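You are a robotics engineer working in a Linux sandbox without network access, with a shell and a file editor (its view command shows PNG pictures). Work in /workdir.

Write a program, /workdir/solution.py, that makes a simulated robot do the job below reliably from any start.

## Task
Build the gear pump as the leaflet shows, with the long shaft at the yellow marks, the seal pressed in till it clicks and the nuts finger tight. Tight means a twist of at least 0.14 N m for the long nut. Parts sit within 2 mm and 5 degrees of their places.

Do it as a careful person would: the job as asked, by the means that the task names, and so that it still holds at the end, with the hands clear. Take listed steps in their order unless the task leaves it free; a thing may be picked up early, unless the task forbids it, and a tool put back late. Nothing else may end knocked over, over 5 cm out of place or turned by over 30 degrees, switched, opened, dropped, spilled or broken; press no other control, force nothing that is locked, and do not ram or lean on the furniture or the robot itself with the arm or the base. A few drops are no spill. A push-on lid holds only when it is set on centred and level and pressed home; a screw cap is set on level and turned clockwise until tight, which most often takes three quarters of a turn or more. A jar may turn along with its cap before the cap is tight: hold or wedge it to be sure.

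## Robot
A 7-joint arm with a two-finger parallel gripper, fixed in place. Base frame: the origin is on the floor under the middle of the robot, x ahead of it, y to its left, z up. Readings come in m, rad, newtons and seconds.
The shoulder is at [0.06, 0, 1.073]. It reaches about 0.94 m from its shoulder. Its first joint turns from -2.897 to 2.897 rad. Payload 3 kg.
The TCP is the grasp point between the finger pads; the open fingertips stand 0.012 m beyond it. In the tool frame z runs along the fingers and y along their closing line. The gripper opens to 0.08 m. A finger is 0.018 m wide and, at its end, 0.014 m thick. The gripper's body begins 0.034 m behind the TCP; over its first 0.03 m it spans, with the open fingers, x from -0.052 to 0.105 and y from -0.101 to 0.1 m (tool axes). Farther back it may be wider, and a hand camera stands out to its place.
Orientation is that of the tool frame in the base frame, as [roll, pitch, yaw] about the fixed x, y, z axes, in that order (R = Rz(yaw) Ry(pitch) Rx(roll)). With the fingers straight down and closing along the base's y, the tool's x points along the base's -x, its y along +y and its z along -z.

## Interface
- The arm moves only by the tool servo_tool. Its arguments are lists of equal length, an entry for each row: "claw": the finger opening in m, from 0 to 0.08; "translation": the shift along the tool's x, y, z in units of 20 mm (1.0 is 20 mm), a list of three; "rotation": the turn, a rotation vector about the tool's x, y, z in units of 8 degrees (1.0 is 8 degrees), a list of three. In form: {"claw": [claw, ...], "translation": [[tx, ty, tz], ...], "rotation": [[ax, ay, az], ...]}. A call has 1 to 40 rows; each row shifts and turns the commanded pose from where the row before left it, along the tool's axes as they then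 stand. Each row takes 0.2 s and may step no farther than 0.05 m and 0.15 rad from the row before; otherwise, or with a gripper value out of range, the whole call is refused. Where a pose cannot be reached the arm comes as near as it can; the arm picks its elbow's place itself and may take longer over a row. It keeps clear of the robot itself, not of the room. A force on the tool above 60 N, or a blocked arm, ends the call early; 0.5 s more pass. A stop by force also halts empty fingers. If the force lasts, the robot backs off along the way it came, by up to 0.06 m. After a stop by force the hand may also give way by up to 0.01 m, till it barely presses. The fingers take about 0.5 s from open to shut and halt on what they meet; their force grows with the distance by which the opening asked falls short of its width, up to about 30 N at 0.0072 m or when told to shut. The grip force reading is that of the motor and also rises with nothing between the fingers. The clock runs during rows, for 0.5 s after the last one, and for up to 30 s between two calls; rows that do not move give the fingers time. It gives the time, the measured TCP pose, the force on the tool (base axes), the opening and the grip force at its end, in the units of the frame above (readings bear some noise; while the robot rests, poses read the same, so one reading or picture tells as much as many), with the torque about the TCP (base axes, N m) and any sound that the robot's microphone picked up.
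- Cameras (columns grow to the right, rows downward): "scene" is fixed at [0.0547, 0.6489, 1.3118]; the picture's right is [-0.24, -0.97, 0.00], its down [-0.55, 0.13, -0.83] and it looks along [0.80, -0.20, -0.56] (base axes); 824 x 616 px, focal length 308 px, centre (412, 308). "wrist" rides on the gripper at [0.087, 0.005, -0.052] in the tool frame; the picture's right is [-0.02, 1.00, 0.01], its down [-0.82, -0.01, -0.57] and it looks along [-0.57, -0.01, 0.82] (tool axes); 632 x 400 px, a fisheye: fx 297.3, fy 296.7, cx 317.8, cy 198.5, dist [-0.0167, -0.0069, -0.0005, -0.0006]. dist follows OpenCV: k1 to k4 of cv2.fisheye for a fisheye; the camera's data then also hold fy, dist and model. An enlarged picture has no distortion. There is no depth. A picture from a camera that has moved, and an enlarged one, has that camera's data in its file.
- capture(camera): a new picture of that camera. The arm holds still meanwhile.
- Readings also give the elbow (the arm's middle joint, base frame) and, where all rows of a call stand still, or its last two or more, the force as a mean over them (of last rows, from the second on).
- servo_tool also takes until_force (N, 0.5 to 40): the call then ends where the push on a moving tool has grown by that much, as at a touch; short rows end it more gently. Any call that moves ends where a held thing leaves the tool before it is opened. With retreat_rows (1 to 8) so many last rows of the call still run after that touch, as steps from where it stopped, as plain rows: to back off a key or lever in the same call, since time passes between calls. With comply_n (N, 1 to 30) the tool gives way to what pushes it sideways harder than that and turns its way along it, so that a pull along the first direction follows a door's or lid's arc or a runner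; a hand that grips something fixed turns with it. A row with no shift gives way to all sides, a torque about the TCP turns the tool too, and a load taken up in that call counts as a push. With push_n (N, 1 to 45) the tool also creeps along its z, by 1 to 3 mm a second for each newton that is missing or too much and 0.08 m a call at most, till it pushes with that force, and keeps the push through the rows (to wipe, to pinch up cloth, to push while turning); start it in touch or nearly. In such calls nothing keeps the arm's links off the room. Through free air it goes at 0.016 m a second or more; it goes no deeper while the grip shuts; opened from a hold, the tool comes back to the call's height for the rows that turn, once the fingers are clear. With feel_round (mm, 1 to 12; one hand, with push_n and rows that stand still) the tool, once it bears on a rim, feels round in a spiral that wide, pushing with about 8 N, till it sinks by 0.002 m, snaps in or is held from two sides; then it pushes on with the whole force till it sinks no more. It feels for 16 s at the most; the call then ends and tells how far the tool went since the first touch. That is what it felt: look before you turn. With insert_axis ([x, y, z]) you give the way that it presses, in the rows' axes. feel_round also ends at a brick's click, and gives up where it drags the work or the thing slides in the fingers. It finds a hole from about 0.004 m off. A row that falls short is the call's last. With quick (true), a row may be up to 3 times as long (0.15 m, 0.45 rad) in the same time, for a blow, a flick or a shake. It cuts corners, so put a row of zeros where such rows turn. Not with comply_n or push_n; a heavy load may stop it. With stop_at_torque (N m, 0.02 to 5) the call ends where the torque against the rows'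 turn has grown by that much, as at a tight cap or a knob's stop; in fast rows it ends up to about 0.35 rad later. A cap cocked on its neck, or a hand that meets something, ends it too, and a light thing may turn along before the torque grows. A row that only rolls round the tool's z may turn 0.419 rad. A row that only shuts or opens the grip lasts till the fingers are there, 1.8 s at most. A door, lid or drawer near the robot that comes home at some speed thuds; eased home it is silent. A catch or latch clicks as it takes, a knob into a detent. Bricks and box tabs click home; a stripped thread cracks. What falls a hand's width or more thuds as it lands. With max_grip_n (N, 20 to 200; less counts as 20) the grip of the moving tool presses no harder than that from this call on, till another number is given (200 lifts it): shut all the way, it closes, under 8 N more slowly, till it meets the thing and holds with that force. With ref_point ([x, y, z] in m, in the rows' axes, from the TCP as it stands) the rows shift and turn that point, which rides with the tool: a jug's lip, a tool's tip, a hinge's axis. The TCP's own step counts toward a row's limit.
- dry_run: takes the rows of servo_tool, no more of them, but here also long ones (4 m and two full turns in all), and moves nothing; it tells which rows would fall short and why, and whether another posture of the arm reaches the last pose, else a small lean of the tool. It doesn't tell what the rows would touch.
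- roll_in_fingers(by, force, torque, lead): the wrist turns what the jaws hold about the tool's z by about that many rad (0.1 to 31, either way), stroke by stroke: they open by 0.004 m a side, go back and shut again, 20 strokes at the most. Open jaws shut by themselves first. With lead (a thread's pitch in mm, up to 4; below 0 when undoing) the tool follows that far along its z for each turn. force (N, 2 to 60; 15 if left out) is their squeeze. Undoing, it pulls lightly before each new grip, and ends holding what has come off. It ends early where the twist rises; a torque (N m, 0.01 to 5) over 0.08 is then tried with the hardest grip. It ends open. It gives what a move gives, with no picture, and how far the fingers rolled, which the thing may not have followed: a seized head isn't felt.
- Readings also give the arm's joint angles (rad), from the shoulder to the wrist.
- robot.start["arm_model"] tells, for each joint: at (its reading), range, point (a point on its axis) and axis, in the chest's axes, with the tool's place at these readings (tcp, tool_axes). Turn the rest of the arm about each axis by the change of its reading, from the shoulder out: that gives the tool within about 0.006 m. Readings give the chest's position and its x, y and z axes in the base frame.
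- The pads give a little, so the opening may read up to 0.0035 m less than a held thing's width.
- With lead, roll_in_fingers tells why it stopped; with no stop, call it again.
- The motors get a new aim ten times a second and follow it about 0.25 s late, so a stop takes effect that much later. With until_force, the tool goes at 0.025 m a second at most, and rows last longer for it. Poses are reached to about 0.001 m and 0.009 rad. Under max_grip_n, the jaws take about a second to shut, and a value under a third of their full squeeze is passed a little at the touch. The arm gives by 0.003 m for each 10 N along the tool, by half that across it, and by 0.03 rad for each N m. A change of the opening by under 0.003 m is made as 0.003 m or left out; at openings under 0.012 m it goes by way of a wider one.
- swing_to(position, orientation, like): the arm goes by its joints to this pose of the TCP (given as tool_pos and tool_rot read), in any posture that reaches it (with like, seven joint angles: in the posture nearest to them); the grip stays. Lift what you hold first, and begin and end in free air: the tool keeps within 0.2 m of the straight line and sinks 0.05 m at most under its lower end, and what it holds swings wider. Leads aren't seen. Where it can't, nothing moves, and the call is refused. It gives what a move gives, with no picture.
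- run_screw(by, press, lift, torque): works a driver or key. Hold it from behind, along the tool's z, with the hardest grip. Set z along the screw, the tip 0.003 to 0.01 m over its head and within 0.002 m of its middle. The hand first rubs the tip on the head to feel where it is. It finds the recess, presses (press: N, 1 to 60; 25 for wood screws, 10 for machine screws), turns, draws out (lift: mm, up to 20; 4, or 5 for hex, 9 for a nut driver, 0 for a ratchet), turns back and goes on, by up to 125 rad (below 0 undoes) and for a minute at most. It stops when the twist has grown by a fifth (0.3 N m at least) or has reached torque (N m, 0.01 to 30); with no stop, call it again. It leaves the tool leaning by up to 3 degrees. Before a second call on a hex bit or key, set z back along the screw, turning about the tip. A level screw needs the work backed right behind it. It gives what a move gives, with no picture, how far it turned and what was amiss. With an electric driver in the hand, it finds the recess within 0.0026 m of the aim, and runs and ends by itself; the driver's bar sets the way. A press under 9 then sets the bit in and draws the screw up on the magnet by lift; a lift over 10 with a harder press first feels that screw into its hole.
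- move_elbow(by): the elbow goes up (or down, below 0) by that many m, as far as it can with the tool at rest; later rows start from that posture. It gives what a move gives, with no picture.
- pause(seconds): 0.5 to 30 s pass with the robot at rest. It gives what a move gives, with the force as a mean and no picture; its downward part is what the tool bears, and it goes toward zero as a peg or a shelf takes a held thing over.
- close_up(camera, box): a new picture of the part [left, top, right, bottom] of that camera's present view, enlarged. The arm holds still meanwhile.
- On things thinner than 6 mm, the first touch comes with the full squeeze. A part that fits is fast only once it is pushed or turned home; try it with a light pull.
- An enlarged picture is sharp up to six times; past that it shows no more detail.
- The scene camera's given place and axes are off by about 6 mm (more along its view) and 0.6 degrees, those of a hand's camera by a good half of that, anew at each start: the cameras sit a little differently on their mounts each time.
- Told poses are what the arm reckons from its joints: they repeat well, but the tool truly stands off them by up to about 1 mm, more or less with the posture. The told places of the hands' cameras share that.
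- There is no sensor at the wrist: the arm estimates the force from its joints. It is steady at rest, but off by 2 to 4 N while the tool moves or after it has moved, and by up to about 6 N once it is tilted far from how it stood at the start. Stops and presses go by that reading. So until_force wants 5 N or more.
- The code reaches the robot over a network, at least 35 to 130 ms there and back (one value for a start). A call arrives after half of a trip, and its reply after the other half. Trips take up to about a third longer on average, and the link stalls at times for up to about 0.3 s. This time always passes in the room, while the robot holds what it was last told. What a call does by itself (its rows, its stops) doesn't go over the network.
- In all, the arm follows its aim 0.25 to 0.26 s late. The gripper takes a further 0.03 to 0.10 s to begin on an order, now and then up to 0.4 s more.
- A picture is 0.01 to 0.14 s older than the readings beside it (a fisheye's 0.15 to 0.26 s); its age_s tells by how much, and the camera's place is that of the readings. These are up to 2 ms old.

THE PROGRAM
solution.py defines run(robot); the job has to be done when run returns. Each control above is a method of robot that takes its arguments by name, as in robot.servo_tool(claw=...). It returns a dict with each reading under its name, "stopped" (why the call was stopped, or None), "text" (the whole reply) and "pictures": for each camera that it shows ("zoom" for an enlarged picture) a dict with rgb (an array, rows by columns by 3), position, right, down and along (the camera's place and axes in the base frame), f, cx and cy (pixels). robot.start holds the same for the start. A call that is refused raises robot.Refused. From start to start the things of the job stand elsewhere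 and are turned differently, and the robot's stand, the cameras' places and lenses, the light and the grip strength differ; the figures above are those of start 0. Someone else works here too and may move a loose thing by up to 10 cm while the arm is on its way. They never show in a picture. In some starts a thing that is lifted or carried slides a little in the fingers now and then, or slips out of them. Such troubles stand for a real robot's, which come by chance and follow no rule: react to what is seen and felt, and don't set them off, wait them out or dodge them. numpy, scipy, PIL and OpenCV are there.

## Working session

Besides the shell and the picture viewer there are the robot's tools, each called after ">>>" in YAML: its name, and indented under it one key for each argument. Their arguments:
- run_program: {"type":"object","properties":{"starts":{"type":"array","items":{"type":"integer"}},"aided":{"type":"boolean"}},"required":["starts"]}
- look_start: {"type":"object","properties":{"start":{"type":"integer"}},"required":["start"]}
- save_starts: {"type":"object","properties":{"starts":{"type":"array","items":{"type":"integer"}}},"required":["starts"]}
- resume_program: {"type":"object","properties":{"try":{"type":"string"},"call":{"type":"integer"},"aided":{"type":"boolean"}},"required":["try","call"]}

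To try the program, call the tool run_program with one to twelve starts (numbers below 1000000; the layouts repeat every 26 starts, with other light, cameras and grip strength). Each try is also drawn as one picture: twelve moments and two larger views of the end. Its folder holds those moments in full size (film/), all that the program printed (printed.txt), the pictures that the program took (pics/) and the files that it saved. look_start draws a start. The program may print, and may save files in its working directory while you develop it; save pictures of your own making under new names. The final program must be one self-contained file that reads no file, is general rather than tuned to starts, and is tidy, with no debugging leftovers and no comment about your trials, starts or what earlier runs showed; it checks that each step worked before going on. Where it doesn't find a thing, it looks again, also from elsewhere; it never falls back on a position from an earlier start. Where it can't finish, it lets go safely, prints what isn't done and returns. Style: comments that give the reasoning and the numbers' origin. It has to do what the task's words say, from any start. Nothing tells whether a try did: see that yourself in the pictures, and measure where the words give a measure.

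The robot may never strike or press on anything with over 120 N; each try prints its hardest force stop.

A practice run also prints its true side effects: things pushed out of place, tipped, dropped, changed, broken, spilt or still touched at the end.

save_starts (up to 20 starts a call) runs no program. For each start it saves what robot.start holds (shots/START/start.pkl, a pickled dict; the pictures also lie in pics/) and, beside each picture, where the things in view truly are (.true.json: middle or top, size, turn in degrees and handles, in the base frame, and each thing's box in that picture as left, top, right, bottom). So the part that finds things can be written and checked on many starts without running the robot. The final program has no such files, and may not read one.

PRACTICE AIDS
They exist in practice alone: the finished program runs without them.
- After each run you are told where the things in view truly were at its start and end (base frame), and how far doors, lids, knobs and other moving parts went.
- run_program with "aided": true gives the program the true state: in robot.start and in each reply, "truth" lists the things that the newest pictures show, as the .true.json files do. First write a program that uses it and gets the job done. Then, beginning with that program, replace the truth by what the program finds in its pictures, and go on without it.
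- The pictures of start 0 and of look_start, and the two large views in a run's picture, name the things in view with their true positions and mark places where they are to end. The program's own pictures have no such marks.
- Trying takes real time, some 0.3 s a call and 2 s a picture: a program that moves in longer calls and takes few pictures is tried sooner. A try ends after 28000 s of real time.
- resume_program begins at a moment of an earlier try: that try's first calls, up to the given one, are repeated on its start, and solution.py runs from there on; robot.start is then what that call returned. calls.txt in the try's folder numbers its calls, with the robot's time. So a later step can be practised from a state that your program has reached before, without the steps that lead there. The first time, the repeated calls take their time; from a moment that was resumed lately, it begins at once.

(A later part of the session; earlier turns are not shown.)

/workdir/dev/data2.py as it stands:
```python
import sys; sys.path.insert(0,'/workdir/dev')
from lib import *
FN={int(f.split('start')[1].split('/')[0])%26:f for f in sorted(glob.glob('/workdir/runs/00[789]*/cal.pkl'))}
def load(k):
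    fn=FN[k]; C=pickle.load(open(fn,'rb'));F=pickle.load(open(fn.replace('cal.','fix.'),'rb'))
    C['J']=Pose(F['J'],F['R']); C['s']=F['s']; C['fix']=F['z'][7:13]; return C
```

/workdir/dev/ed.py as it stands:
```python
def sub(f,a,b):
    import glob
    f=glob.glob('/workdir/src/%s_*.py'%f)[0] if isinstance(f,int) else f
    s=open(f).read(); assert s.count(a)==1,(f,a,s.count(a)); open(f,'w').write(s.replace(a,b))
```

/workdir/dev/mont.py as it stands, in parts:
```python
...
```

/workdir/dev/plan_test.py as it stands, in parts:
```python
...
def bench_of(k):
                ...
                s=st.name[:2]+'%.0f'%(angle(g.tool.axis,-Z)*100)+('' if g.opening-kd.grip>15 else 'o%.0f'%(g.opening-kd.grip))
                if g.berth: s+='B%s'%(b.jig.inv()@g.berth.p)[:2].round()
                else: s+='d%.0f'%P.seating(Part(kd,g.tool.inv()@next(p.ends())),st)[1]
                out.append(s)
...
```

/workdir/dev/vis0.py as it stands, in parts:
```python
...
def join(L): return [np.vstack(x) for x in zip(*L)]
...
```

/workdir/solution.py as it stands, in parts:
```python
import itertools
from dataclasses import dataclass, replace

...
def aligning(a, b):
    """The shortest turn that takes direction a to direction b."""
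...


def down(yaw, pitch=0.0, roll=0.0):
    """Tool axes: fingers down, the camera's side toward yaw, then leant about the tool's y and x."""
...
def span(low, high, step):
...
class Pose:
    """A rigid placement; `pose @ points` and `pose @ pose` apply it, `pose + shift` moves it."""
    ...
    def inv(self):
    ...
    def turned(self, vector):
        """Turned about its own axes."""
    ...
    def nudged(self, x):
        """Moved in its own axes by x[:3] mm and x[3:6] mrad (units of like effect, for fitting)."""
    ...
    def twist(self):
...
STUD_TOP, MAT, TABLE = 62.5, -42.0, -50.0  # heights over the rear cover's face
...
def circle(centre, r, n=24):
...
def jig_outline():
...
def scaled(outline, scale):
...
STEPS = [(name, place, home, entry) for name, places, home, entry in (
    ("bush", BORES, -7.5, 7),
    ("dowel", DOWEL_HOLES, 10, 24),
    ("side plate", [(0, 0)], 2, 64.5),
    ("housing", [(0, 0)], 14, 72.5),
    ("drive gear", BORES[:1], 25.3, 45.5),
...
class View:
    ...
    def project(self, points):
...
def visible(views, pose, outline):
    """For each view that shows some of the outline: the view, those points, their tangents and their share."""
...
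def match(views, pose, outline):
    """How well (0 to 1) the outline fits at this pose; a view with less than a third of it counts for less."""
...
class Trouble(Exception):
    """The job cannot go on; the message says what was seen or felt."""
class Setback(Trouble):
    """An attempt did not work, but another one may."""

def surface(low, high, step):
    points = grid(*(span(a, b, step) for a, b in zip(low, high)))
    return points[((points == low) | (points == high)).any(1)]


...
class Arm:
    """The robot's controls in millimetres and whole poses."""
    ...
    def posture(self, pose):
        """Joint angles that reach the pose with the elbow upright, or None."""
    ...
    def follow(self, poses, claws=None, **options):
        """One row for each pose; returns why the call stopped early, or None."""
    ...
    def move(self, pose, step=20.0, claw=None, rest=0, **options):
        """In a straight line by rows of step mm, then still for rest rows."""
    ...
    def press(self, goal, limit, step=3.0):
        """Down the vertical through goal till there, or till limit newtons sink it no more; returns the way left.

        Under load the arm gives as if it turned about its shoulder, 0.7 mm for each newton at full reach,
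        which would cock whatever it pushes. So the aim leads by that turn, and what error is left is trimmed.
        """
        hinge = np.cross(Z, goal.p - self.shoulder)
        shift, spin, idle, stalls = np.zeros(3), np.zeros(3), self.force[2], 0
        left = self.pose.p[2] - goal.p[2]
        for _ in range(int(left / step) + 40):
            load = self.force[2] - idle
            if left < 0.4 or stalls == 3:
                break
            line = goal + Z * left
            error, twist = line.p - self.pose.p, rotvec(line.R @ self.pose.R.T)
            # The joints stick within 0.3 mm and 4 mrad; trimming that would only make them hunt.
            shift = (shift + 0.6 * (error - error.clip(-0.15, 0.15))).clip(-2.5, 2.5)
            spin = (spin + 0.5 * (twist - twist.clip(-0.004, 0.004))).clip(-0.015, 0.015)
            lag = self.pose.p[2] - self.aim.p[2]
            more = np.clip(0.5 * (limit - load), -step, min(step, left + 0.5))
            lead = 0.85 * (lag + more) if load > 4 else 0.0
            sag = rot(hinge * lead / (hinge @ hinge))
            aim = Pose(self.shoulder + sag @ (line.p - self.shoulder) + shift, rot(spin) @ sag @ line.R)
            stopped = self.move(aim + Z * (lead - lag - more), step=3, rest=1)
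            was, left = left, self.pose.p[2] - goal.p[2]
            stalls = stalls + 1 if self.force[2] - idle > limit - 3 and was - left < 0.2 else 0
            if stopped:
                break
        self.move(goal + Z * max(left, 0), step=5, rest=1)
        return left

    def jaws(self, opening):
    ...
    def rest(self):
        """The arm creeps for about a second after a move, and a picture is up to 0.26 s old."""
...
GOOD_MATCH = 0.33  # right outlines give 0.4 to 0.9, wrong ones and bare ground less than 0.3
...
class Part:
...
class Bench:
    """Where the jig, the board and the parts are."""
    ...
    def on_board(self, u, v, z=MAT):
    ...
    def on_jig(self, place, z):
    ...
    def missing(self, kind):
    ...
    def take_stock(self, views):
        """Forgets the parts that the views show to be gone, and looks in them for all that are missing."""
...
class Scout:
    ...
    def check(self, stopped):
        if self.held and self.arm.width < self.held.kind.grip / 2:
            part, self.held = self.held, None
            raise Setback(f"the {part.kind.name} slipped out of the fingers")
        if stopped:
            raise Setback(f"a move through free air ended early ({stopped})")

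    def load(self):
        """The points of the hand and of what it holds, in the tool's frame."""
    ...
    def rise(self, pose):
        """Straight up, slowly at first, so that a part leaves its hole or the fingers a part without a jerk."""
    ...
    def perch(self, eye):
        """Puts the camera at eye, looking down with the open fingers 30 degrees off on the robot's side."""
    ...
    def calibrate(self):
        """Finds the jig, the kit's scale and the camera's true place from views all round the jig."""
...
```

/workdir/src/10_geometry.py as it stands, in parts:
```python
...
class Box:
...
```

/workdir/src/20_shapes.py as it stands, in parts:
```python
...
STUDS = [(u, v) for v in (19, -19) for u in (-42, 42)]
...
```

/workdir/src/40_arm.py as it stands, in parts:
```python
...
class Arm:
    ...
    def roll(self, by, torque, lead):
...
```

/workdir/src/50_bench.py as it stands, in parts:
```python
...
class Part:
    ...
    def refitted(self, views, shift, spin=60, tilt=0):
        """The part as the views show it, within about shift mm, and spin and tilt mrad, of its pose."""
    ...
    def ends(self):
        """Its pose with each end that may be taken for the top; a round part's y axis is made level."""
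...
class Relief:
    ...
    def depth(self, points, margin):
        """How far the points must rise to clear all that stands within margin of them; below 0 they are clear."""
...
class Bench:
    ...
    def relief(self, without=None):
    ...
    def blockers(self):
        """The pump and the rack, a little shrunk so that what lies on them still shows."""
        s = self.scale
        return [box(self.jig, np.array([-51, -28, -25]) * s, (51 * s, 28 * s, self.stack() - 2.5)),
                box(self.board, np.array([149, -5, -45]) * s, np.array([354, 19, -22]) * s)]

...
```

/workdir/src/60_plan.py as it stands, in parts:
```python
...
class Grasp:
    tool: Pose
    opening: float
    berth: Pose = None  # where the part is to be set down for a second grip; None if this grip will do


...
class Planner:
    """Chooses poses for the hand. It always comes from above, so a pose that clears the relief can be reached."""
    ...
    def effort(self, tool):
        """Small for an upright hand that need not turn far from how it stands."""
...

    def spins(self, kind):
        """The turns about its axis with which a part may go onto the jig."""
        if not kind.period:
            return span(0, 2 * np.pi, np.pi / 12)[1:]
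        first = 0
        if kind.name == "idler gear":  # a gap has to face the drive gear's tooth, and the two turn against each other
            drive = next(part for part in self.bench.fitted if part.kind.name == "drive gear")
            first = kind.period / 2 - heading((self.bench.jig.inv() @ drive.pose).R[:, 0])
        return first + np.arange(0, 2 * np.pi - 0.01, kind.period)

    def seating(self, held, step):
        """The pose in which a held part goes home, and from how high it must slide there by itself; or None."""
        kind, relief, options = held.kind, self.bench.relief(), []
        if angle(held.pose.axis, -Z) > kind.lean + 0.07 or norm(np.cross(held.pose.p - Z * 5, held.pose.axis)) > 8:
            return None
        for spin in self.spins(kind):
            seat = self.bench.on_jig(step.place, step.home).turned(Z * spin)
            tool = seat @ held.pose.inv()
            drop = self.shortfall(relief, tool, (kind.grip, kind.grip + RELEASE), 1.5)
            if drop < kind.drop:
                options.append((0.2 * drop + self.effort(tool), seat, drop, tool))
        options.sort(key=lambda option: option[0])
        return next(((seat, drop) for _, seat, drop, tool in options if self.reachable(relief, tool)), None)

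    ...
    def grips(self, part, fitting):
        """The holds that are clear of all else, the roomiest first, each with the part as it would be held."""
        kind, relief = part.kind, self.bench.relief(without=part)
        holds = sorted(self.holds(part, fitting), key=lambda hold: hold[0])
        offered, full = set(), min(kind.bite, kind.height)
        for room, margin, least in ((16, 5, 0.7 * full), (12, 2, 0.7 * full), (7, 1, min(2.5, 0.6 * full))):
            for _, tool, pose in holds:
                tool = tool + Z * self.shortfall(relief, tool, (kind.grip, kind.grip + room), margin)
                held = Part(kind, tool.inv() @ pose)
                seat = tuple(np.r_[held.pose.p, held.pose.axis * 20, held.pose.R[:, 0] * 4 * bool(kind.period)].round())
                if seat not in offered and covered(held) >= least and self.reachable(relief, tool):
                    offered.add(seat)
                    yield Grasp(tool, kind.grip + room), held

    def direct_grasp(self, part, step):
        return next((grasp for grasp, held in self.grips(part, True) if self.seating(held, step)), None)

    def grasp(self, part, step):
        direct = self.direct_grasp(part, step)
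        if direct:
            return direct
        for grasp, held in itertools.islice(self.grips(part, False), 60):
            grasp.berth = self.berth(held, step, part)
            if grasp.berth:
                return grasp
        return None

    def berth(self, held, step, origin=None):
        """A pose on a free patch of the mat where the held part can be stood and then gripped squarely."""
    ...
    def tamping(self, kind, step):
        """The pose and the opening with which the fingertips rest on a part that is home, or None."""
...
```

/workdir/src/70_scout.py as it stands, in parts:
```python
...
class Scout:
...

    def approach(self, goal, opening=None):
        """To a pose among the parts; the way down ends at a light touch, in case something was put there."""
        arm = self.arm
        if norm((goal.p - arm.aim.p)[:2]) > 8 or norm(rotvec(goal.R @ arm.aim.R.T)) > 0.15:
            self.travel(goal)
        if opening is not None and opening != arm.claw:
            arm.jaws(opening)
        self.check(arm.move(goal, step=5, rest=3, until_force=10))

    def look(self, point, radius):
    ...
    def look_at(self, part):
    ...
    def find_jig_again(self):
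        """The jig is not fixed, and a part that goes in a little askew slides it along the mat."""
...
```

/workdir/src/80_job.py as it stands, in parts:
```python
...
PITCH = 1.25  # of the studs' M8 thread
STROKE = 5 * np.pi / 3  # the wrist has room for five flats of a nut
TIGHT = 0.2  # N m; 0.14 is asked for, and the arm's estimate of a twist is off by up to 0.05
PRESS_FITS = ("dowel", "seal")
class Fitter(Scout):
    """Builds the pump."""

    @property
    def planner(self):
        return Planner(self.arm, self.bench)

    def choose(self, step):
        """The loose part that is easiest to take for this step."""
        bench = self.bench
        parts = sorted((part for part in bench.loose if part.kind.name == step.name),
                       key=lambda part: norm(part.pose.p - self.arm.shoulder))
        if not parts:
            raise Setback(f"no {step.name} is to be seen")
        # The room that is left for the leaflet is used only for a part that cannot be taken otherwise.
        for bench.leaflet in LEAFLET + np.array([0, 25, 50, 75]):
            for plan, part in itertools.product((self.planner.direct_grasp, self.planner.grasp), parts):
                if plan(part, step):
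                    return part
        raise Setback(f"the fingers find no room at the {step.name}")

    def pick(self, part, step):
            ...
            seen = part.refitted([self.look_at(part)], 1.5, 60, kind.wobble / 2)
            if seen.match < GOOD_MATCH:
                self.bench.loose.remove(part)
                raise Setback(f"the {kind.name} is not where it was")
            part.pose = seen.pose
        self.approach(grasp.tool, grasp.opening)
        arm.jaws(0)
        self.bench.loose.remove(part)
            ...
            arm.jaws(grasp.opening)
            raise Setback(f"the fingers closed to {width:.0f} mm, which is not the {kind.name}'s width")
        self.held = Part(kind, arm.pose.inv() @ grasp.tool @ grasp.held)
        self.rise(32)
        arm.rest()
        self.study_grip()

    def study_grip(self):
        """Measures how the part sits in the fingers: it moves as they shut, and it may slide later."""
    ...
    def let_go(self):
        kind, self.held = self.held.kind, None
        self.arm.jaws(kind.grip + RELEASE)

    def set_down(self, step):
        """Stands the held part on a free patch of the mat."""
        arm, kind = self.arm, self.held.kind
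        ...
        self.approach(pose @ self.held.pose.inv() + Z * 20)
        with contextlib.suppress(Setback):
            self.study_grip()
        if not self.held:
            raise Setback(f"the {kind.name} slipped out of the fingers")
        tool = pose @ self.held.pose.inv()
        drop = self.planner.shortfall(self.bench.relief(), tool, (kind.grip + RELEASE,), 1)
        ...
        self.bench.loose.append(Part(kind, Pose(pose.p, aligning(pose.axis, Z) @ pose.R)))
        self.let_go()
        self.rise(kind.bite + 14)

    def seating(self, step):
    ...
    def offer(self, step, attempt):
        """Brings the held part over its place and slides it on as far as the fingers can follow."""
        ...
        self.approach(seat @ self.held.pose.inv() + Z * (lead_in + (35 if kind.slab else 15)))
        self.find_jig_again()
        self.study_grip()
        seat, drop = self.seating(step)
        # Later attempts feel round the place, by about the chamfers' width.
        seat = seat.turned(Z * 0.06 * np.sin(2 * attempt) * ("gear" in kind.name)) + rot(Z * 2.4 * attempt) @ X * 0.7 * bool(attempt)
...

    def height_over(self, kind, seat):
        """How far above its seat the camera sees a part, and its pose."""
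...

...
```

```bash
cd /workdir && cat > tmp/e.py <<'E'
from ed import sub
sub(10,"import itertools\n","import contextlib\nimport itertools\n")
sub(40,'''

def surface''','''

class Lost(Setback):
    """A part is not where it was thought to be."""


def surface''')
sub(40,'''            if stopped:
                break
''','''            if stopped or self.sounds:
                break
''')
sub(40,'''        left = self.pose.p[2] - goal.p[2]
        for''','''        left, self.sounds = self.pose.p[2] - goal.p[2], ""
        for''')
sub(40,"till there, or till limit newtons sink it no more;","till there, a click, or limit newtons sink it no more;")
sub(60,'''    opening: float
    berth: Pose = None  # where the part is to be set down for a second grip; None if this grip will do
''','''    opening: float
    held: Part  # with its pose in the tool's frame
''')
sub(60,"yield Grasp(tool, kind.grip + room), held","yield Grasp(tool, kind.grip + room, held)")
sub(60,", the roomiest first, each with the part as it would be held.",", the roomiest first.")
sub(60,"grasp for grasp, held in self.grips(part, True) if self.seating(held, step)","grasp for grasp in self.grips(part, True) if self.seating(grasp.held, step)")
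sub(60,'''        direct = self.direct_grasp(part, step)
        if direct:
            return direct
        for grasp, held in itertools.islice(self.grips(part, False), 60):
            grasp.berth = self.berth(held, step, part)
            if grasp.berth:
                return grasp
        return None
''','''        """One from which the part can be fitted, or else stood somewhere for a second grip; or None."""
        others = itertools.islice(self.grips(part, False), 60)
        return self.direct_grasp(part, step) or next((grasp for grasp in others if self.berth(grasp.held, step, part)), None)
''')
sub(70,'raise Setback(f"the {part.kind.name} slipped','raise Lost(f"the {part.kind.name} slipped')
sub(70,'''    def approach(self, goal, opening=None):
        """To a pose among the parts; the way down ends at a light touch, in case something was put there."""
''','''    def lower(self, goal):
        """Down among the parts; it ends at a light touch, in case something has been put there."""
        self.check(self.arm.move(goal, step=5, rest=2, until_force=10))

    def approach(self, goal, opening=None):
''')
sub(70,"        self.check(arm.move(goal, step=5, rest=3, until_force=10))\n","        self.lower(goal)\n")
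s=open('/workdir/src/80_job.py').read()
s=s.replace('raise Setback(f"the {kind.name} is not where','raise Lost(f"the {kind.name} is not where').replace('raise Setback(f"the fingers closed','raise Lost(f"the fingers closed').replace('raise Setback(f"no {step.name}','raise Lost(f"no {step.name}')
s=s.replace('''        self.approach(grasp.tool, grasp.opening)
''','''        arm.claw = grasp.opening
        self.lower(grasp.tool)
''').replace("Part(kind, arm.pose.inv() @ grasp.tool @ grasp.held)","grasp.held")
s=s.replace('''        with contextlib.suppress(Setback):
            self.study_grip()
        if not self.held:
            raise Setback(f"the {kind.name} slipped out of the fingers")
''','''        self.study_grip()
''')
s=s.replace('''        if seen.match < GOOD_MATCH:
            raise Setback(f"the {seen.kind.name} cannot be made out in the fingers")
        self.held.pose = self.arm.pose.inv() @ seen.pose
''','''        if seen.match > GOOD_MATCH:
            self.held.pose = self.arm.pose.inv() @ seen.pose
        return seen.match > GOOD_MATCH
''')
s=s.replace('''        self.find_jig_again()
        self.study_grip()
''','''        self.find_jig_again()
        if not self.study_grip():
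            raise Setback(f"the {kind.name} cannot be made out in the fingers")
''')
i=s.index('    def height_over')
s=s[:i]+'''    def find_in_place(self, kind, pose):
        """The pose of a part that should be at this one, or has stuck on the way down to it."""
        self.arm.rest()
        view = self.look_at(Part(kind, pose))
        low, high = (Part(kind, pose + Z * lift).refitted([view], (0.5, 0.5, spread), 80, 5 * spread) for lift, spread in ((0, 1), (8, 7)))
        seen = high if high.match > low.match + 0.03 else low
        if seen.match < GOOD_MATCH or norm((seen.pose.p - pose.p)[:2]) > 3:
            raise Lost(f"the {kind.name} is not to be seen in its place")
        return Pose(seen.pose.p, aligning(seen.pose.axis, Z) @ seen.pose.R)

    def tamp(self, kind, step, height):
        """Presses on a part that stands that high with the fingertips; returns how high they feel it then."""
        arm, plan = self.arm, self.planner.tamping(kind, step)
        if not plan:
            raise Trouble(f"the fingers cannot get at the {kind.name} to press it home")
        tool, opening = plan
        self.approach(tool + Z * (height + 12), opening)
        self.lower(tool + Z * (height + 2))
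        # A press fit takes 42 N at most, and the force reading is off by up to 6 N.
        height = arm.press(tool + Z * -3, 52 if kind.name in PRESS_FITS else 20, step=4) - 3
        self.rise(12)
        return height

    def drive_home(self, kind, step, seat):
        """Lets go of the part and makes sure that it is home; returns its pose."""
        if self.held:
            self.let_go()
        pose = self.find_in_place(kind, seat + Z * 18 * (kind.name == "dowel"))
        height = pose.p[2] - seat.p[2]
        home = height < 1.2 and kind.name not in PRESS_FITS
        for _ in range(3):
            if not home:
                height = self.tamp(kind, step, max(height, 0))
                home = height < 1.5 and (kind.name != "seal" or bool(self.arm.sounds))
        if not home:
            raise Trouble(f"the {kind.name} does not go home; it is {height:.1f} mm above its place")
        return Pose(seat.p, pose.R)

    def start_thread(self):
        """A first quarter turn about the nut's own axis, which is not quite the hand's; returns the nut's pose."""
        arm, grip = self.arm, self.held.pose
        nut, turn = arm.aim @ grip, min(np.pi / 2, arm.limits[6, 1] - 0.05 - arm.joints[6])
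        arm.follow([nut.turned(Z * -a) @ grip.inv() for a in span(0, max(turn, 0.01), 0.14)[1:]], stop_at_torque=0.25)
        self.check()
        kind, self.held = self.held.kind, None
        arm.jaws(kind.size[0] + 3.5)  # clear of its corners, and no wider, to be clear of the next nut
        return arm.pose @ grip

    def run_down(self, turn):
        """Turns the nut between the open fingers clockwise, in strokes as long as the wrist allows."""
        arm, opening = self.arm, self.arm.claw
        low, high = arm.limits[6] + (0.12, -0.15)
        while turn > 0.2:
            back = min((arm.joints[6] - low) // FLAT, np.ceil((arm.joints[6] + turn - high) / FLAT)).clip(0) * FLAT
            stroke = min(turn, high - arm.joints[6] + back)
            rolls = [arm.aim.turned(Z * -a) for a in span(0, back, 0.41)]
            ready = rolls[-1] + Z * -PITCH * stroke / (2 * np.pi)
            self.check(arm.follow(rolls + [ready] * 2, [opening] * (len(rolls) + 1) + [0]))
            if arm.follow([ready.turned(Z * a) for a in span(0, stroke, 0.41)[1:]], stop_at_torque=0.25):
                break
            turn -= stroke
        arm.jaws(opening)

    def screw_on(self, kind, step, pose):
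        """Runs the nut down till a third of a turn is left, then tightens it by torque; returns its pose."""
        arm = self.arm
        pose, tight = self.start_thread() if self.held else pose, False
        for _ in range(8):
            pose = self.find_in_place(kind, pose)
            self.find_jig_again()
            seat = self.bench.on_jig(step.place, step.home)
            height = pose.p[2] - seat.p[2]
            if tight and height < 1:
                self.rise(kind.bite + 8)
                return pose
            tools = [Pose(seat.p + Z * height, pose.R) @ Pose(Z * (kind.height / 2 + 12.5 - kind.bite), down(k * FLAT)) for k in range(6)]
            tool = min((tool for tool in tools if arm.posture(tool) is not None), key=self.planner.effort)
            self.check(arm.move(tool, rest=1))
            grip = tool.inv() @ pose
            if height > 0.8:
                self.run_down((height - 0.4) * (0.9 if height > 3 else 1) * 2 * np.pi / PITCH)
            else:
                tight = "torque asked for" in arm.roll(2 * np.pi, TIGHT, PITCH)
            if "crack" in arm.sounds:
                raise Trouble("a thread has been stripped")
            pose = arm.pose @ grip
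        raise Trouble("a nut does not get tight")

    def fetch(self, step):
        """Ends with a part for this step held so that it can be fitted."""
        for _ in range(4):
            if not self.held:
                self.pick(self.choose(step), step)
            if self.planner.seating(self.held, step):
                return
            self.set_down(step)
        raise Trouble(f"the {step.name} cannot be gripped squarely")

    def fit_part(self, step):
        kind, seat, offers = self.bench.kinds[step.name], None, 0
        for attempt in range(10):
            try:
                if attempt and not self.held and not seat:
                    self.take_stock(shift=-40 * (attempt % 3))  # from other standpoints each time
                if not seat:
                    self.fetch(step)
                    offers += 1
                    seat = self.offer(step, offers - 1)
                pose = (self.screw_on if kind.name == "nut" else self.drive_home)(kind, step, seat)
                return self.bench.fitted.append(Part(kind, pose))
            except Setback as setback:
                print(f"{kind.name}: {setback}; trying again")
                if isinstance(setback, Lost):
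                    seat, offers = None, 0
        raise Trouble(f"the {kind.name} could not be fitted")

    def withdraw(self):
        """Sets down what is still held, and takes the hand up and away from the work."""
        if self.held:
            self.set_down(STEPS[len(self.bench.fitted)])
        if self.bench:
            self.perch(self.bench.on_board(0, -130, MAT + 380))


def run(robot):
    fitter = Fitter(Arm(robot, robot.start))
    try:
        fitter.calibrate()
        fitter.take_stock()
        for step in STEPS:
            fitter.fit_part(step)
        print("The pump is built.")
    except (Trouble, robot.Refused) as trouble:
        left = STEPS[len(fitter.bench.fitted) if fitter.bench else 0:]
        print(f"Not finished: {trouble}. Still to be fitted: {', '.join(step.name for step in left)}.")
    try:
        fitter.withdraw()
    except (Trouble, robot.Refused) as trouble:
        print(f"The hand could not be taken clear: {trouble}.")
'''
s=s.replace("STROKE = 5 * np.pi / 3  # the wrist has room for five flats of a nut","FLAT = np.pi / 3")
s=s.replace('''        self.arm.jaws(kind.grip + RELEASE)

    def set_down''','''        self.arm.jaws(kind.grip + RELEASE)
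        self.rise(kind.bite + 14)

    def set_down''').replace('''        self.let_go()
        self.rise(kind.bite + 14)
''','''        self.let_go()
''')
open('/workdir/src/80_job.py','w').write(s)
sub(10,"import contextlib\n","")
sub('/workdir/dev/plan_test.py',"if g.berth: s+='B%s'%(b.jig.inv()@g.berth.p)[:2].round()","if not P.seating(g.held,st): s+='B%s'%(b.jig.inv()@P.berth(g.held,st,p).p)[:2].round()")
sub('/workdir/dev/plan_test.py',"Part(kd,g.tool.inv()@next(p.ends()))","g.held")
E
dev/py tmp/e.py
cat > dev/hook.py <<'E'


import pickle,builtins,time,traceback,os
np.set_printoptions(precision=1,suppress=True,linewidth=200,legacy='1.25')
Pose.__repr__=lambda s:'%s%s'%(s.p,s.twist()[3:].round().astype(int))
_log=open('log.txt','w'); _t0=time.time(); _S={'n':0,'F':None,'k':0,'quiet':False}
def log(*a):
    F=_S['F']; builtins.print('%d|%.0f|%.0f'%(_S['n'],F.arm.reply['t'] if F else 0,time.time()-_t0),*a,file=_log,flush=True)
def print(*a): builtins.print(*a); log('PRINT',*a)
def inJ(p):
    b=_S['F'].bench; return b.jig.inv()@p if b else p
def extra(o):
    return ' | '.join(l for l in o.get('text','').split('\n') if l and not l.startswith('joints allow') and l.split(':')[0] not in ('mean force','t','tool_pos','tool_rot','contact_force','moment','grip_width','gripper_force','joint angles','elbow','chest position','chest axes'))[:400]
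def save(v,pose,M,name):
    im=np.ascontiguousarray(v.rgb[...,::-1])
    for _,P,_,_ in visible([v],pose,M):
        for u in v.project(pose@P): cv2.circle(im,tuple(int(a) for a in (u*16).clip(-9999,99999)),12,(255,0,255),-1,cv2.LINE_AA,4)
    _S['k']+=1; cv2.imwrite('d%03d_%03d_%s.jpg'%(_S['n'],_S['k'],name.replace(' ','_')),im)
def hook(cls,name,before=None,after=None):
    f=getattr(cls,name)
    def g(s,*a,**k):
        if before: before(s,*a,**k)
        r=f(s,*a,**k)
        if after: after(r,s,*a,**k)
        return r
    setattr(cls,name,g)
def _refit(r,s,views,*a,**k):
    if not _S['quiet']:
        log('  see',s.kind.name,'%.2f'%r.match,'d',s.pose.inv()@r.pose,'J',inJ(r.pose.p)); views and save(views[0],r.pose,s.kind.outline,s.kind.name)
hook(Part,'refitted',after=_refit)
hook(Bench,'candidates',lambda *a:_S.update(quiet=True),lambda *a:_S.update(quiet=False))
hook(Scout,'take_stock',after=lambda r,s,*a,**k:log('stock',[(p.kind.name[:3],round(p.match,2),inJ(p.pose.p).round()) for p in s.bench.loose],'MISSING',[k.name for k in s.bench.kinds.values() if s.bench.missing(k)>0]))
hook(Scout,'calibrate',after=lambda r,s:log('cal',s.bench.jig,'%.4f'%s.bench.scale,s.arm.correction))
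hook(Scout,'look',after=lambda r,s,*a:_S.update(view=r))
def _mj(s,pose):
    o=scaled(jig_outline(),s.scale); log('  jig %.2f'%match([_S['view']],pose,o),s.jig.inv()@pose); save(_S['view'],pose,o,'jig')
hook(Bench,'move_jig',_mj)
hook(Fitter,'pick',lambda s,p,st:log(' pick',inJ(p.pose.p)),lambda r,s,*a:log(' held',s.held.pose.p,(s.held.pose.axis*1000).round(),'w %.1f'%s.arm.width,s.arm.reply.get('gripper_force')))
hook(Fitter,'set_down',lambda s,st:log(' set_down'))
hook(Fitter,'tamp',lambda s,k,st,h:log(' tamp %.1f'%h),lambda r,*a:log(' tamped %.1f'%r))
hook(Fitter,'run_down',lambda s,t:log(' run_down %.1f'%t),lambda r,s,t:log(' ran',inJ(s.arm.pose.p),s.arm.joints))
hook(Arm,'press',lambda s,*a,**k:_S.update(P=[]),lambda r,s,g,*a,**k:log('  press',inJ(g.p),'left %.1f'%r,' '.join('%.1f/%.0f'%(z-g.p[2],f) for z,f in _S.pop('P'))))
def _state(F,st):
    b=F.bench; i=STEPS.index(st); log('STEP',i,st.name)
    pickle.dump(dict(i=i,n=_S['n'],J=b.jig.twist(),B=b.board.twist(),s=b.scale,fix=F.arm.correction,start=_S['start'],aim=F.arm.aim.twist(),claw=F.arm.claw,
        loose=[(p.kind.name,p.pose.twist(),p.match) for p in b.loose],fitted=[(p.kind.name,p.pose.twist(),p.match) for p in b.fitted]),open('state%02d.pkl'%i,'wb'))
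    if i>=STOP: raise Trouble('dev stop')
hook(Fitter,'fit_part',_state)
hook(Scout,'__init__',after=lambda r,s,a:_S.update(F=s))
def restore(F,C):
    T=lambda x:Pose().nudged(x); b=F.bench=Bench(T(C['J']),C['s']); b.board=T(C['B']); F.arm.correction=C['fix']
    b.loose,b.fitted=([Part(b.kinds[n],T(x),m) for n,x,m in C[k]] for k in ('loose','fitted'))
    F.arm.rest(); F.arm.aim=T(C['aim']); F.arm.claw=C['claw']
_run=run
def run(robot):
    class R:
        start=robot.start; Refused=robot.Refused
        def __getattr__(s,n):
            def f(**k):
                _S['n']+=1
                try: r=getattr(robot,n)(**k)
                except robot.Refused as e: log('REFUSED',n,e); raise
                if 'P' in _S and 'tool_pos' in r: _S['P'].append((r['tool_pos'][2]*1000,r['contact_force'][2]))
                if n not in('close_up','capture') and (extra(r) or r.get('stopped')): log('  !',n,r.get('stopped'),extra(r),inJ(np.array(r['tool_pos'])*1000),r['contact_force'],r['grip_width'])
                return r
            return f
    st=dict(robot.start)
    try:
        if RESUME:
            C=pickle.load(open(RESUME,'rb')); _S['start']=C['start']; _S['n']=C['n']; F=Fitter(Arm(R(),C['start'])); restore(F,C)
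            if 'experiment' in globals(): return experiment(F,C)
            for s in STEPS[C['i']:]: F.fit_part(s)
            F.withdraw()
        else:
            st['pictures']={'wrist':st['pictures']['wrist']}; _S['start']=st; _run(R())
    except Exception: log(traceback.format_exc()); builtins.print('CRASH')
    log('END')
E
cat > dev/mk.sh <<'E'
#!/bin/bash
# usage: mk.sh STOP [state.pkl] [extra.py]
cd /workdir; (cat src/[1-9]*.py; echo; echo "STOP=${1:-99}; RESUME='${2:+/workdir/$2}'"; cat dev/hook.py $3) > solution.py; python3 -m py_compile solution.py; python3 -m pyflakes solution.py 2>/dev/null | head
E
cat > dev/lg <<'E'
#!/bin/bash
sed 's/  */ /g; s/\. / /g; s/\.\]/]/g; s/\[ /[/g; s/ \]/]/g; s/array//g; s/np.float64//g' /workdir/runs/$1*/log.txt
E
chmod +x dev/lg; dev/mk.sh 15; TO=200 dev/py dev/plan_test.py 0 24
```

```text
0 4s bu15d10 bu15d10 do15d0 do45d0 si4d11 ho0d0 dr15d0 id15d5 si32o7B[300 -210] co0d0 se0d4 wa0d0 wa0d0 wa0d0 wa0d0 nu0d0
24 1s bu0d10 bu0d10 do0d0 do0d0 si0d6 ho0d0 dr0d0 id0d6 si0d3 co0d0 se0d4 wa0d0 wa0d0 wa0d0 wa0d0 nu37B[223 -196]
```

>>> run_program:
  starts: [1]
  aided: true

```text
start 1: the program ran to its end; ended at 179 s after 159 calls; force stops 0; side effects: none; picture: runs/026_start1/film.png
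truly, at the start (base frame, m): drive gear middle [0.654, 0.39, 0.78], turned -39.0 degrees; idler gear middle [0.699, 0.353, 0.768], turned -39.0 degrees; journal bush middle [0.512, 0.273, 0.747], turned 86.0 degrees; dowel pin middle [0.744, 0.317, 0.764], turned 100.0 degrees; side plate middle [0.396, 0.608, 0.75], turned -39.0 degrees; journal bush middle [0.512, 0.354, 0.747], turned 27.0 degrees; dowel pin middle [0.789, 0.28, 0.764], turned 145.0 degrees; side plate middle [0.288, 0.696, 0.75], turned -39.0 degrees; gear housing middle [0.32, 0.36, 0.75], turned 66.0 degrees; pump front cover middle [0.146, 0.482, 0.751], turned 106.0 degrees; thick washer middle [0.152, 0.554, 0.75], turned -55.0 degrees; thick washer middle [0.192, 0.523, 0.75], turned -32.0 degrees; thick washer middle [0.233, 0.49, 0.75], turned 137.0 degrees; thick washer middle [0.273, 0.455, 0.75], turned 126.0 degrees; shaft seal middle [0.751, 0.202, 0.745], turned -22.0 degrees; long nut middle [0.521, 0.234, 0.747], turned 87.0 degrees
truly, at the end (base frame, m): drive gear middle [0.654, 0.39, 0.78], turned -39.0 degrees; idler gear middle [0.699, 0.353, 0.768], turned -39.0 degrees; journal bush middle [0.437, 0.288, 0.747], turned 42.0 degrees; dowel pin middle [0.744, 0.317, 0.764], turned 100.0 degrees; side plate middle [0.396, 0.608, 0.75], turned -39.0 degrees; journal bush middle [0.512, 0.354, 0.747], turned 27.0 degrees; dowel pin middle [0.789, 0.28, 0.764], turned 145.0 degrees; side plate middle [0.288, 0.696, 0.75], turned -39.0 degrees; gear housing middle [0.32, 0.36, 0.75], turned 66.0 degrees; pump front cover middle [0.146, 0.482, 0.751], turned 106.0 degrees; thick washer middle [0.152, 0.554, 0.75], turned -55.0 degrees; thick washer middle [0.192, 0.523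, 0.75], turned -32.0 degrees; thick washer middle [0.233, 0.49, 0.75], turned 137.0 degrees; thick washer middle [0.273, 0.455, 0.75], turned 126.0 degrees; shaft seal middle [0.751, 0.202, 0.745], turned -22.0 degrees; long nut middle [0.521, 0.234, 0.747], turned 87.0 degrees
bush: the bush is not where it was; trying again
bush: the bush cannot be made out in the fingers; trying again
bush: the bush cannot be made out in the fingers; trying again
bush: the bush cannot be made out in the fingers; trying again
bush: the bush cannot be made out in the fingers; trying again
bush: the bush cannot be made out in the fingers; trying again
bush: the bush cannot be made out in the fingers; trying again
bush: the bush cannot be made out in the fingers; trying again
bush: the bush cannot be made out in the fingers; trying again
bush: the bush cannot be made out in the fingers; trying again
Not finished: the bush could not be fitted. Still to be fitted: bush, bush, dowel, dowel, side plate, housing, drive gear, idler gear, side plate, cover, seal, washer, washer, washer, washer, nut, nut, nut, nut.
```

```bash
cd /workdir && dev/lg 026 | cut -c1-260 | head -42; ls runs/026*/d*.jpg | wc -l; python3 dev/mont.py a 4 .5 $(ls runs/026*/d*.jpg | tail -21 | head -4)
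```

```text
39|42|36 cal [523.6 487.8 781.9][0 0 -687] 0.9962 [0.3 1.1 -3.2 -1 1.8 3]
69|60|90 stock [('sid', 0.85, ([-175., 12., -32])), ('sid', 0.85, ([-315., 11., -33])), ('hou', 0.83, ([-76., -228., -32])), ('cov', 0.75, ([-289., -244., -32])), ('bus', 0.86, ([76., -111., -36])), ('sea', 0.85, ([357., -77., -38])), ('bus', 0.84, ([127., -17
69|60|90 STEP 0 bush
69|60|91 pick [126.7 -173.6 -35.8]
73|100|114 see bush 0.00 d [0 0 0][0 0 0] J [126.7 -173.6 -35.8]
73|100|114 PRINT bush: the bush is not where it was; trying again
104|117|136 see side plate 0.85 d [-0.2 0.1 0.1][0 0 1] J [-174.4 11.5 -32.3]
104|117|136 see side plate 0.85 d [-0.1 -0 0][0 -1 0] J [-314.6 11.4 -32.8]
104|117|137 see housing 0.85 d [-0 -0.1 -0.2][0 0 0] J [-76.1 -228 -32.2]
104|117|137 see cover 0.75 d [-0.2 -0.4 0.4][0 0 -1] J [-288.6 -243.9 -31.4]
104|117|137 see bush 0.86 d [-0.1 0 -0.4][0 0 0] J [75.6 -111.4 -36.2]
104|117|137 see seal 0.84 d [-0 0.2 0.3][0 0 0] J [356.9 -76.7 -37.9]
104|117|137 see nut 0.83 d [-0.1 -0.3 -0.5][0 0 6] J [224.5 -119.5 -36]
104|117|137 see nut 0.79 d [0.2 0.2 0.3][0 0 23] J [339 -102.1 -36.1]
104|117|137 see nut 0.84 d [-0.1 -0.3 -0.4][0 0 26] J [158.4 -198 -35.9]
104|117|137 see nut 0.71 d [0.2 0 0.1][0 0 31] J [303.1 -247.3 -35.9]
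104|117|137 see idler gear 0.65 d [0 -0.1 0.1][0 0 0] J [220.7 7 -14.1]
104|117|137 see dowel 0.61 d [-0.1 0 0.4][0 0 0] J [278.6 7 -18.8]
104|117|137 see drive gear 0.65 d [-0 -0.2 -0.1][0 0 0] J [162.7 6.8 -2.7]
104|117|138 see dowel 0.60 d [-0.2 0.1 0.3][0 0 0] J [336.6 7.1 -19]
104|117|138 see washer 0.65 d [-0.1 -0.3 0.3][0 0 0] J [-173.1 -184.5 -31.5]
104|117|138 see washer 0.63 d [0.3 -0.1 0.3][0 0 0] J [-226.7 -182.7 -32.7]
104|117|138 see washer 0.65 d [0.2 -0.1 0.3][0 0 0] J [-279 -183 -32.6]
104|117|138 see washer 0.63 d [0.3 -0.1 0.2][0 0 0] J [-330 -184.4 -32.8]
104|117|138 stock [('sid', 0.85, ([-175., 12., -32])), ('sid', 0.85, ([-315., 11., -33])), ('hou', 0.83, ([-76., -228., -32])), ('cov', 0.75, ([-289., -244., -32])), ('bus', 0.86, ([76., -111., -36])), ('sea', 0.85, ([357., -77., -38])), ('nut', 0.84, ([224., 
104|117|138 pick [52.1 -151.3 -36]
108|128|145 see bush 0.64 d [0.4 0.1 0.5][0 0 0] J [52.4 -151 -35.4]
113|135|155 see bush 0.63 d [0.5 -0.2 -0.5][0 0 0] J [52.7 -150.8 -3.2]
113|135|155 held [1.1 0.2 13.6] [-150 0 -989] w 16.2 42.4
117|141|163 jig 0.52 [0.1 -0.2 -0.3][0 0 0]
118|141|164 see bush 0.00 d [0.7 0.2 0.4][0 0 0] J [-13.4 0.5 22.4]
118|141|164 see bush 0.00 d [-0.4 7.1 -6.6][0 0 0] J [-16.2 6.8 15.5]
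118|141|164 PRINT bush: the bush cannot be made out in the fingers; trying again
120|143|166 jig 0.53 [0 -0 0][0 0 0]
121|143|167 see bush 0.00 d [0.9 0.2 0.4][0 0 0] J [-13.2 0.5 22.5]
121|143|167 see bush 0.00 d [-2.3 7 1.3][0 0 0] J [-18 6.2 23.3]
121|143|167 PRINT bush: the bush cannot be made out in the fingers; trying again
123|144|169 jig 0.52 [0 0 -0][0 0 0]
124|144|170 see bush 0.00 d [0.9 0.2 0.4][0 0 0] J [-13.2 0.5 22.4]
124|144|170 see bush 0.00 d [-2.1 6.8 1.5][0 0 0] J [-17.8 6.2 23.5]
124|144|170 PRINT bush: the bush cannot be made out in the fingers; trying again
126|146|173 jig 0.53 [-0 -0 -0][0 0 0]
49
```

View /workdir/tmp/a.png

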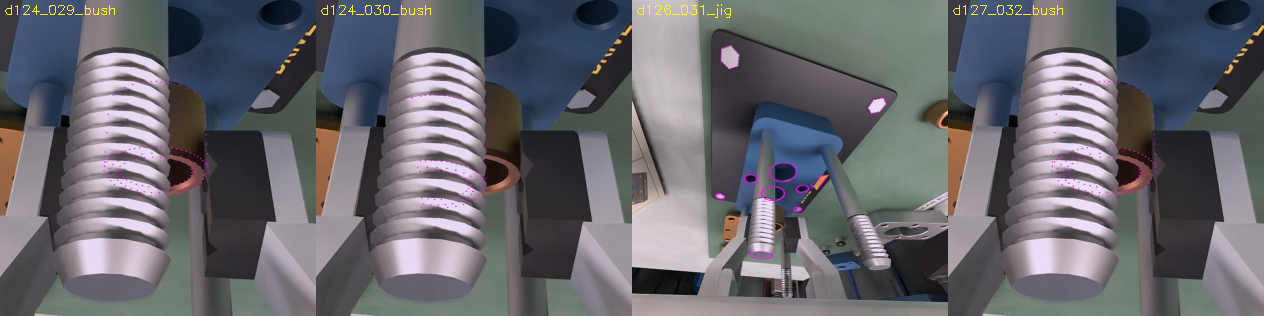

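```bash
cd /workdir && cat > tmp/e.py <<'E'
from ed import sub
sub(60,'''    def spins(self''','''    def hidden(self, relief, tool, part):
        """Whether a stud or the rack stands between the part and the camera while the hand hovers over this pose."""
        sight = np.linspace(part.pose.p + Z * part.kind.height / 2, tool @ self.arm.mount.p + Z * part.kind.hover, 30)
        return not part.kind.slab and relief.depth(sight[4:], 5) > 0

    def spins(self''')
sub(60,"(0.2 * drop + self.effort(tool), seat","(0.2 * drop + self.effort(tool) + 2 * self.hidden(relief, tool, Part(kind, seat)), seat")
sub(60,"key=lambda hold: hold[0])","key=lambda hold: hold[0] + self.hidden(relief, hold[1], part))")
sub(20,'''    @property
    def wobble''','''    @property
    def hover(self):
        """From how far above its grip the hand looks at it."""
        return self.bite + 14

    @property
    def wobble''')
s=open('/workdir/src/80_job.py').read().replace('(kind.bite + 14)\n            if looks','kind.hover\n            if looks').replace('kind.bite + 14','kind.hover')
open('/workdir/src/80_job.py','w').write(s)
sub(50,'''np.array([354, 19, -22]) * s)]''','''np.array([354, 19, -22]) * s),
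                *(Box(self.on_jig(place, 29), np.array([3.5, 3.5, 30]) * s) for place in STUDS)]''')
sub(50,"The pump and the rack, a little","The pump, the rack and the studs, a little")
sub('/workdir/dev/hook.py',"    if not _S['quiet']:","    if not _S['quiet'] and (len(a)>1 or r.match<.45):")
E
dev/py tmp/e.py; dev/mk.sh 15; cat > tmp/t.py <<'E'
from plan_test import *
for k in (0,1,2,3):
  a,b=bench_of(k); P=Planner(a,b); o=[]
  for st in STEPS:
    kd=b.kinds[st.name]; L=sorted([p for p in b.loose if p.kind is kd],key=lambda p:norm(p.pose.p-a.shoulder))
    if L:
        p=L[0]; g=P.direct_grasp(p,st)
        if g: seat,d=P.seating(g.held,st); o.append('%s%d%d'%(st.name[:2],P.hidden(b.relief(p),g.tool,p),P.hidden(b.relief(),seat@g.held.pose.inv(),Part(kd,seat))))
        b.loose.remove(p)
    b.fitted.append(Part(kd,b.on_jig(st.place,st.home)))
  print(*o)
E
dev/py tmp/t.py; grep -n "^69\|^ *69" runs/026*/calls.txt; head -3 runs/026*/calls.txt
```

```text
bu00 bu00 do00 do00 si00 ho00 dr00 id00 co00 se00 wa00 wa00 wa00 wa00 nu00
bu00 bu00 do00 do00 si00 ho00 dr00 id00 si00 co00 se00 wa00 wa00 wa00 wa00 nu00
bu00 bu00 do00 do00 si00 ho00 dr00 id00 si00 co00 se00 wa00 wa00 wa00 wa00 nu00
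bu00 bu00 do00 do00 si00 ho00 dr00 id00 si00 co00 se00 wa00 wa00 wa00 wa00 nu00
69:69 60.5 s close_up
1 1.6 s servo_tool
2 3.0 s swing_to
3 4.3 s pause
```

>>> run_program:
  starts: [1,2]
  aided: true

```text
start 1: the program ran to its end; ended at 312 s after 265 calls; force stops 0; side effects: none; picture: runs/027_start1/film.png
truly, at the start (base frame, m): drive gear middle [0.654, 0.39, 0.78], turned -39.0 degrees; idler gear middle [0.699, 0.353, 0.768], turned -39.0 degrees; journal bush middle [0.512, 0.273, 0.747], turned 86.0 degrees; dowel pin middle [0.744, 0.317, 0.764], turned 100.0 degrees; side plate middle [0.396, 0.608, 0.75], turned -39.0 degrees; journal bush middle [0.512, 0.354, 0.747], turned 27.0 degrees; dowel pin middle [0.789, 0.28, 0.764], turned 145.0 degrees; side plate middle [0.288, 0.696, 0.75], turned -39.0 degrees; gear housing middle [0.32, 0.36, 0.75], turned 66.0 degrees; pump front cover middle [0.146, 0.482, 0.751], turned 106.0 degrees; thick washer middle [0.152, 0.554, 0.75], turned -55.0 degrees; thick washer middle [0.192, 0.523, 0.75], turned -32.0 degrees; thick washer middle [0.233, 0.49, 0.75], turned 137.0 degrees; thick washer middle [0.273, 0.455, 0.75], turned 126.0 degrees; shaft seal middle [0.751, 0.202, 0.745], turned -22.0 degrees; long nut middle [0.521, 0.234, 0.747], turned 87.0 degrees
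truly, at the end (base frame, m): drive gear middle [0.654, 0.39, 0.78], turned -39.0 degrees; idler gear middle [0.699, 0.353, 0.768], turned -39.0 degrees; journal bush middle [0.513, 0.496, 0.774], turned -2.0 degrees; dowel pin middle [0.744, 0.317, 0.764], turned 100.0 degrees; side plate middle [0.396, 0.608, 0.75], turned -39.0 degrees; journal bush middle [0.471, 0.331, 0.747], turned -33.0 degrees; dowel pin middle [0.788, 0.28, 0.764], turned 145.0 degrees; side plate middle [0.288, 0.696, 0.75], turned -39.0 degrees; gear housing middle [0.32, 0.36, 0.75], turned 66.0 degrees; pump front cover middle [0.146, 0.482, 0.751], turned 106.0 degrees; thick washer middle [0.152, 0.554, 0.75], turned -55.0 degrees; thick washer middle [0.192, 0.523, 0.75], turned -32.0 degrees; thick washer middle [0.233, 0.49, 0.75], turned 137.0 degrees; thick washer middle [0.273, 0.455, 0.75], turned 126.0 degrees; shaft seal middle [0.751, 0.202, 0.745], turned -22.0 degrees; long nut middle [0.521, 0.234, 0.747], turned 87.0 degrees
bush: the bush is not to be seen in its place; trying again
bush: the bush caught on something 4 mm early; trying again
bush: the bush caught on something 4 mm early; trying again
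bush: the bush caught on something 4 mm early; trying again
bush: the bush caught on something 4 mm early; trying again
bush: the bush caught on something 4 mm early; trying again
bush: the bush caught on something 4 mm early; trying again
bush: the bush caught on something 4 mm early; trying again
bush: the bush caught on something 4 mm early; trying again
bush: the bush caught on something 4 mm early; trying again
Not finished: the bush could not be fitted. Still to be fitted: bush, bush, dowel, dowel, side plate, housing, drive gear, idler gear, side plate, cover, seal, washer, washer, washer, washer, nut, nut, nut, nut.

start 2: the program ran to its end; ended at 585 s after 429 calls; force stops 0; side effects: none; picture: runs/027_start2/film.png
truly, at the start (base frame, m): drive gear middle [0.758, 0.246, 0.786], turned -41.0 degrees; idler gear middle [0.8, 0.209, 0.775], turned -41.0 degrees; journal bush middle [0.703, 0.011, 0.753], turned 153.0 degrees; dowel pin middle [0.842, 0.172, 0.77], turned -120.0 degrees; side plate middle [0.515, 0.467, 0.757], turned -41.0 degrees; journal bush middle [0.55, 0.231, 0.753], turned -50.0 degrees; dowel pin middle [0.884, 0.135, 0.77], turned 16.0 degrees; side plate middle [0.414, 0.557, 0.757], turned -41.0 degrees; gear housing middle [0.428, 0.217, 0.757], turned -24.0 degrees; pump front cover middle [0.316, 0.582, 0.756], turned 54.0 degrees; thick washer middle [0.278, 0.425, 0.757], turned 126.0 degrees; thick washer middle [0.316, 0.391, 0.757], turned -26.0 degrees; thick washer middle [0.352, 0.358, 0.757], turned 148.0 degrees; thick washer middle [0.391, 0.324, 0.757], turned -42.0 degrees; shaft seal middle [0.817, 0.043, 0.752], turned 172.0 degrees; long nut middle [0.621, 0.158, 0.754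], turned 174.0 degrees
truly, at the end (base frame, m): drive gear middle [0.624, 0.355, 0.812], turned -41.0 degrees; idler gear middle [0.478, 0.212, 0.773], turned -54.0 degrees; journal bush middle [0.645, 0.337, 0.781], turned -93.0 degrees; dowel pin middle [0.648, 0.362, 0.797], turned -120.0 degrees; side plate middle [0.634, 0.346, 0.789], turned -41.0 degrees; dowel pin middle [0.621, 0.33, 0.797], turned 93.0 degrees; side plate middle [0.414, 0.557, 0.757], turned -41.0 degrees; gear housing middle [0.635, 0.346, 0.801], turned -42.0 degrees; pump front cover middle [0.315, 0.582, 0.756], turned 54.0 degrees; thick washer middle [0.278, 0.425, 0.757], turned 126.0 degrees; thick washer middle [0.316, 0.391, 0.757], turned -26.0 degrees; thick washer middle [0.352, 0.358, 0.757], turned 148.0 degrees; thick washer middle [0.391, 0.325, 0.757], turned -42.0 degrees; shaft seal middle [0.817, 0.043, 0.752], turned 172.0 degrees; long nut middle [0.621, 0.158, 0.754], turned 174.0 degrees; long nut middle [0.726, 0.108, 0.754], turned 96.0 degrees
bush: the bush is not where it was; trying again
Not finished: the idler gear cannot be gripped squarely. Still to be fitted: idler gear, side plate, cover, seal, washer, washer, washer, washer, nut, nut, nut, nut.
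```

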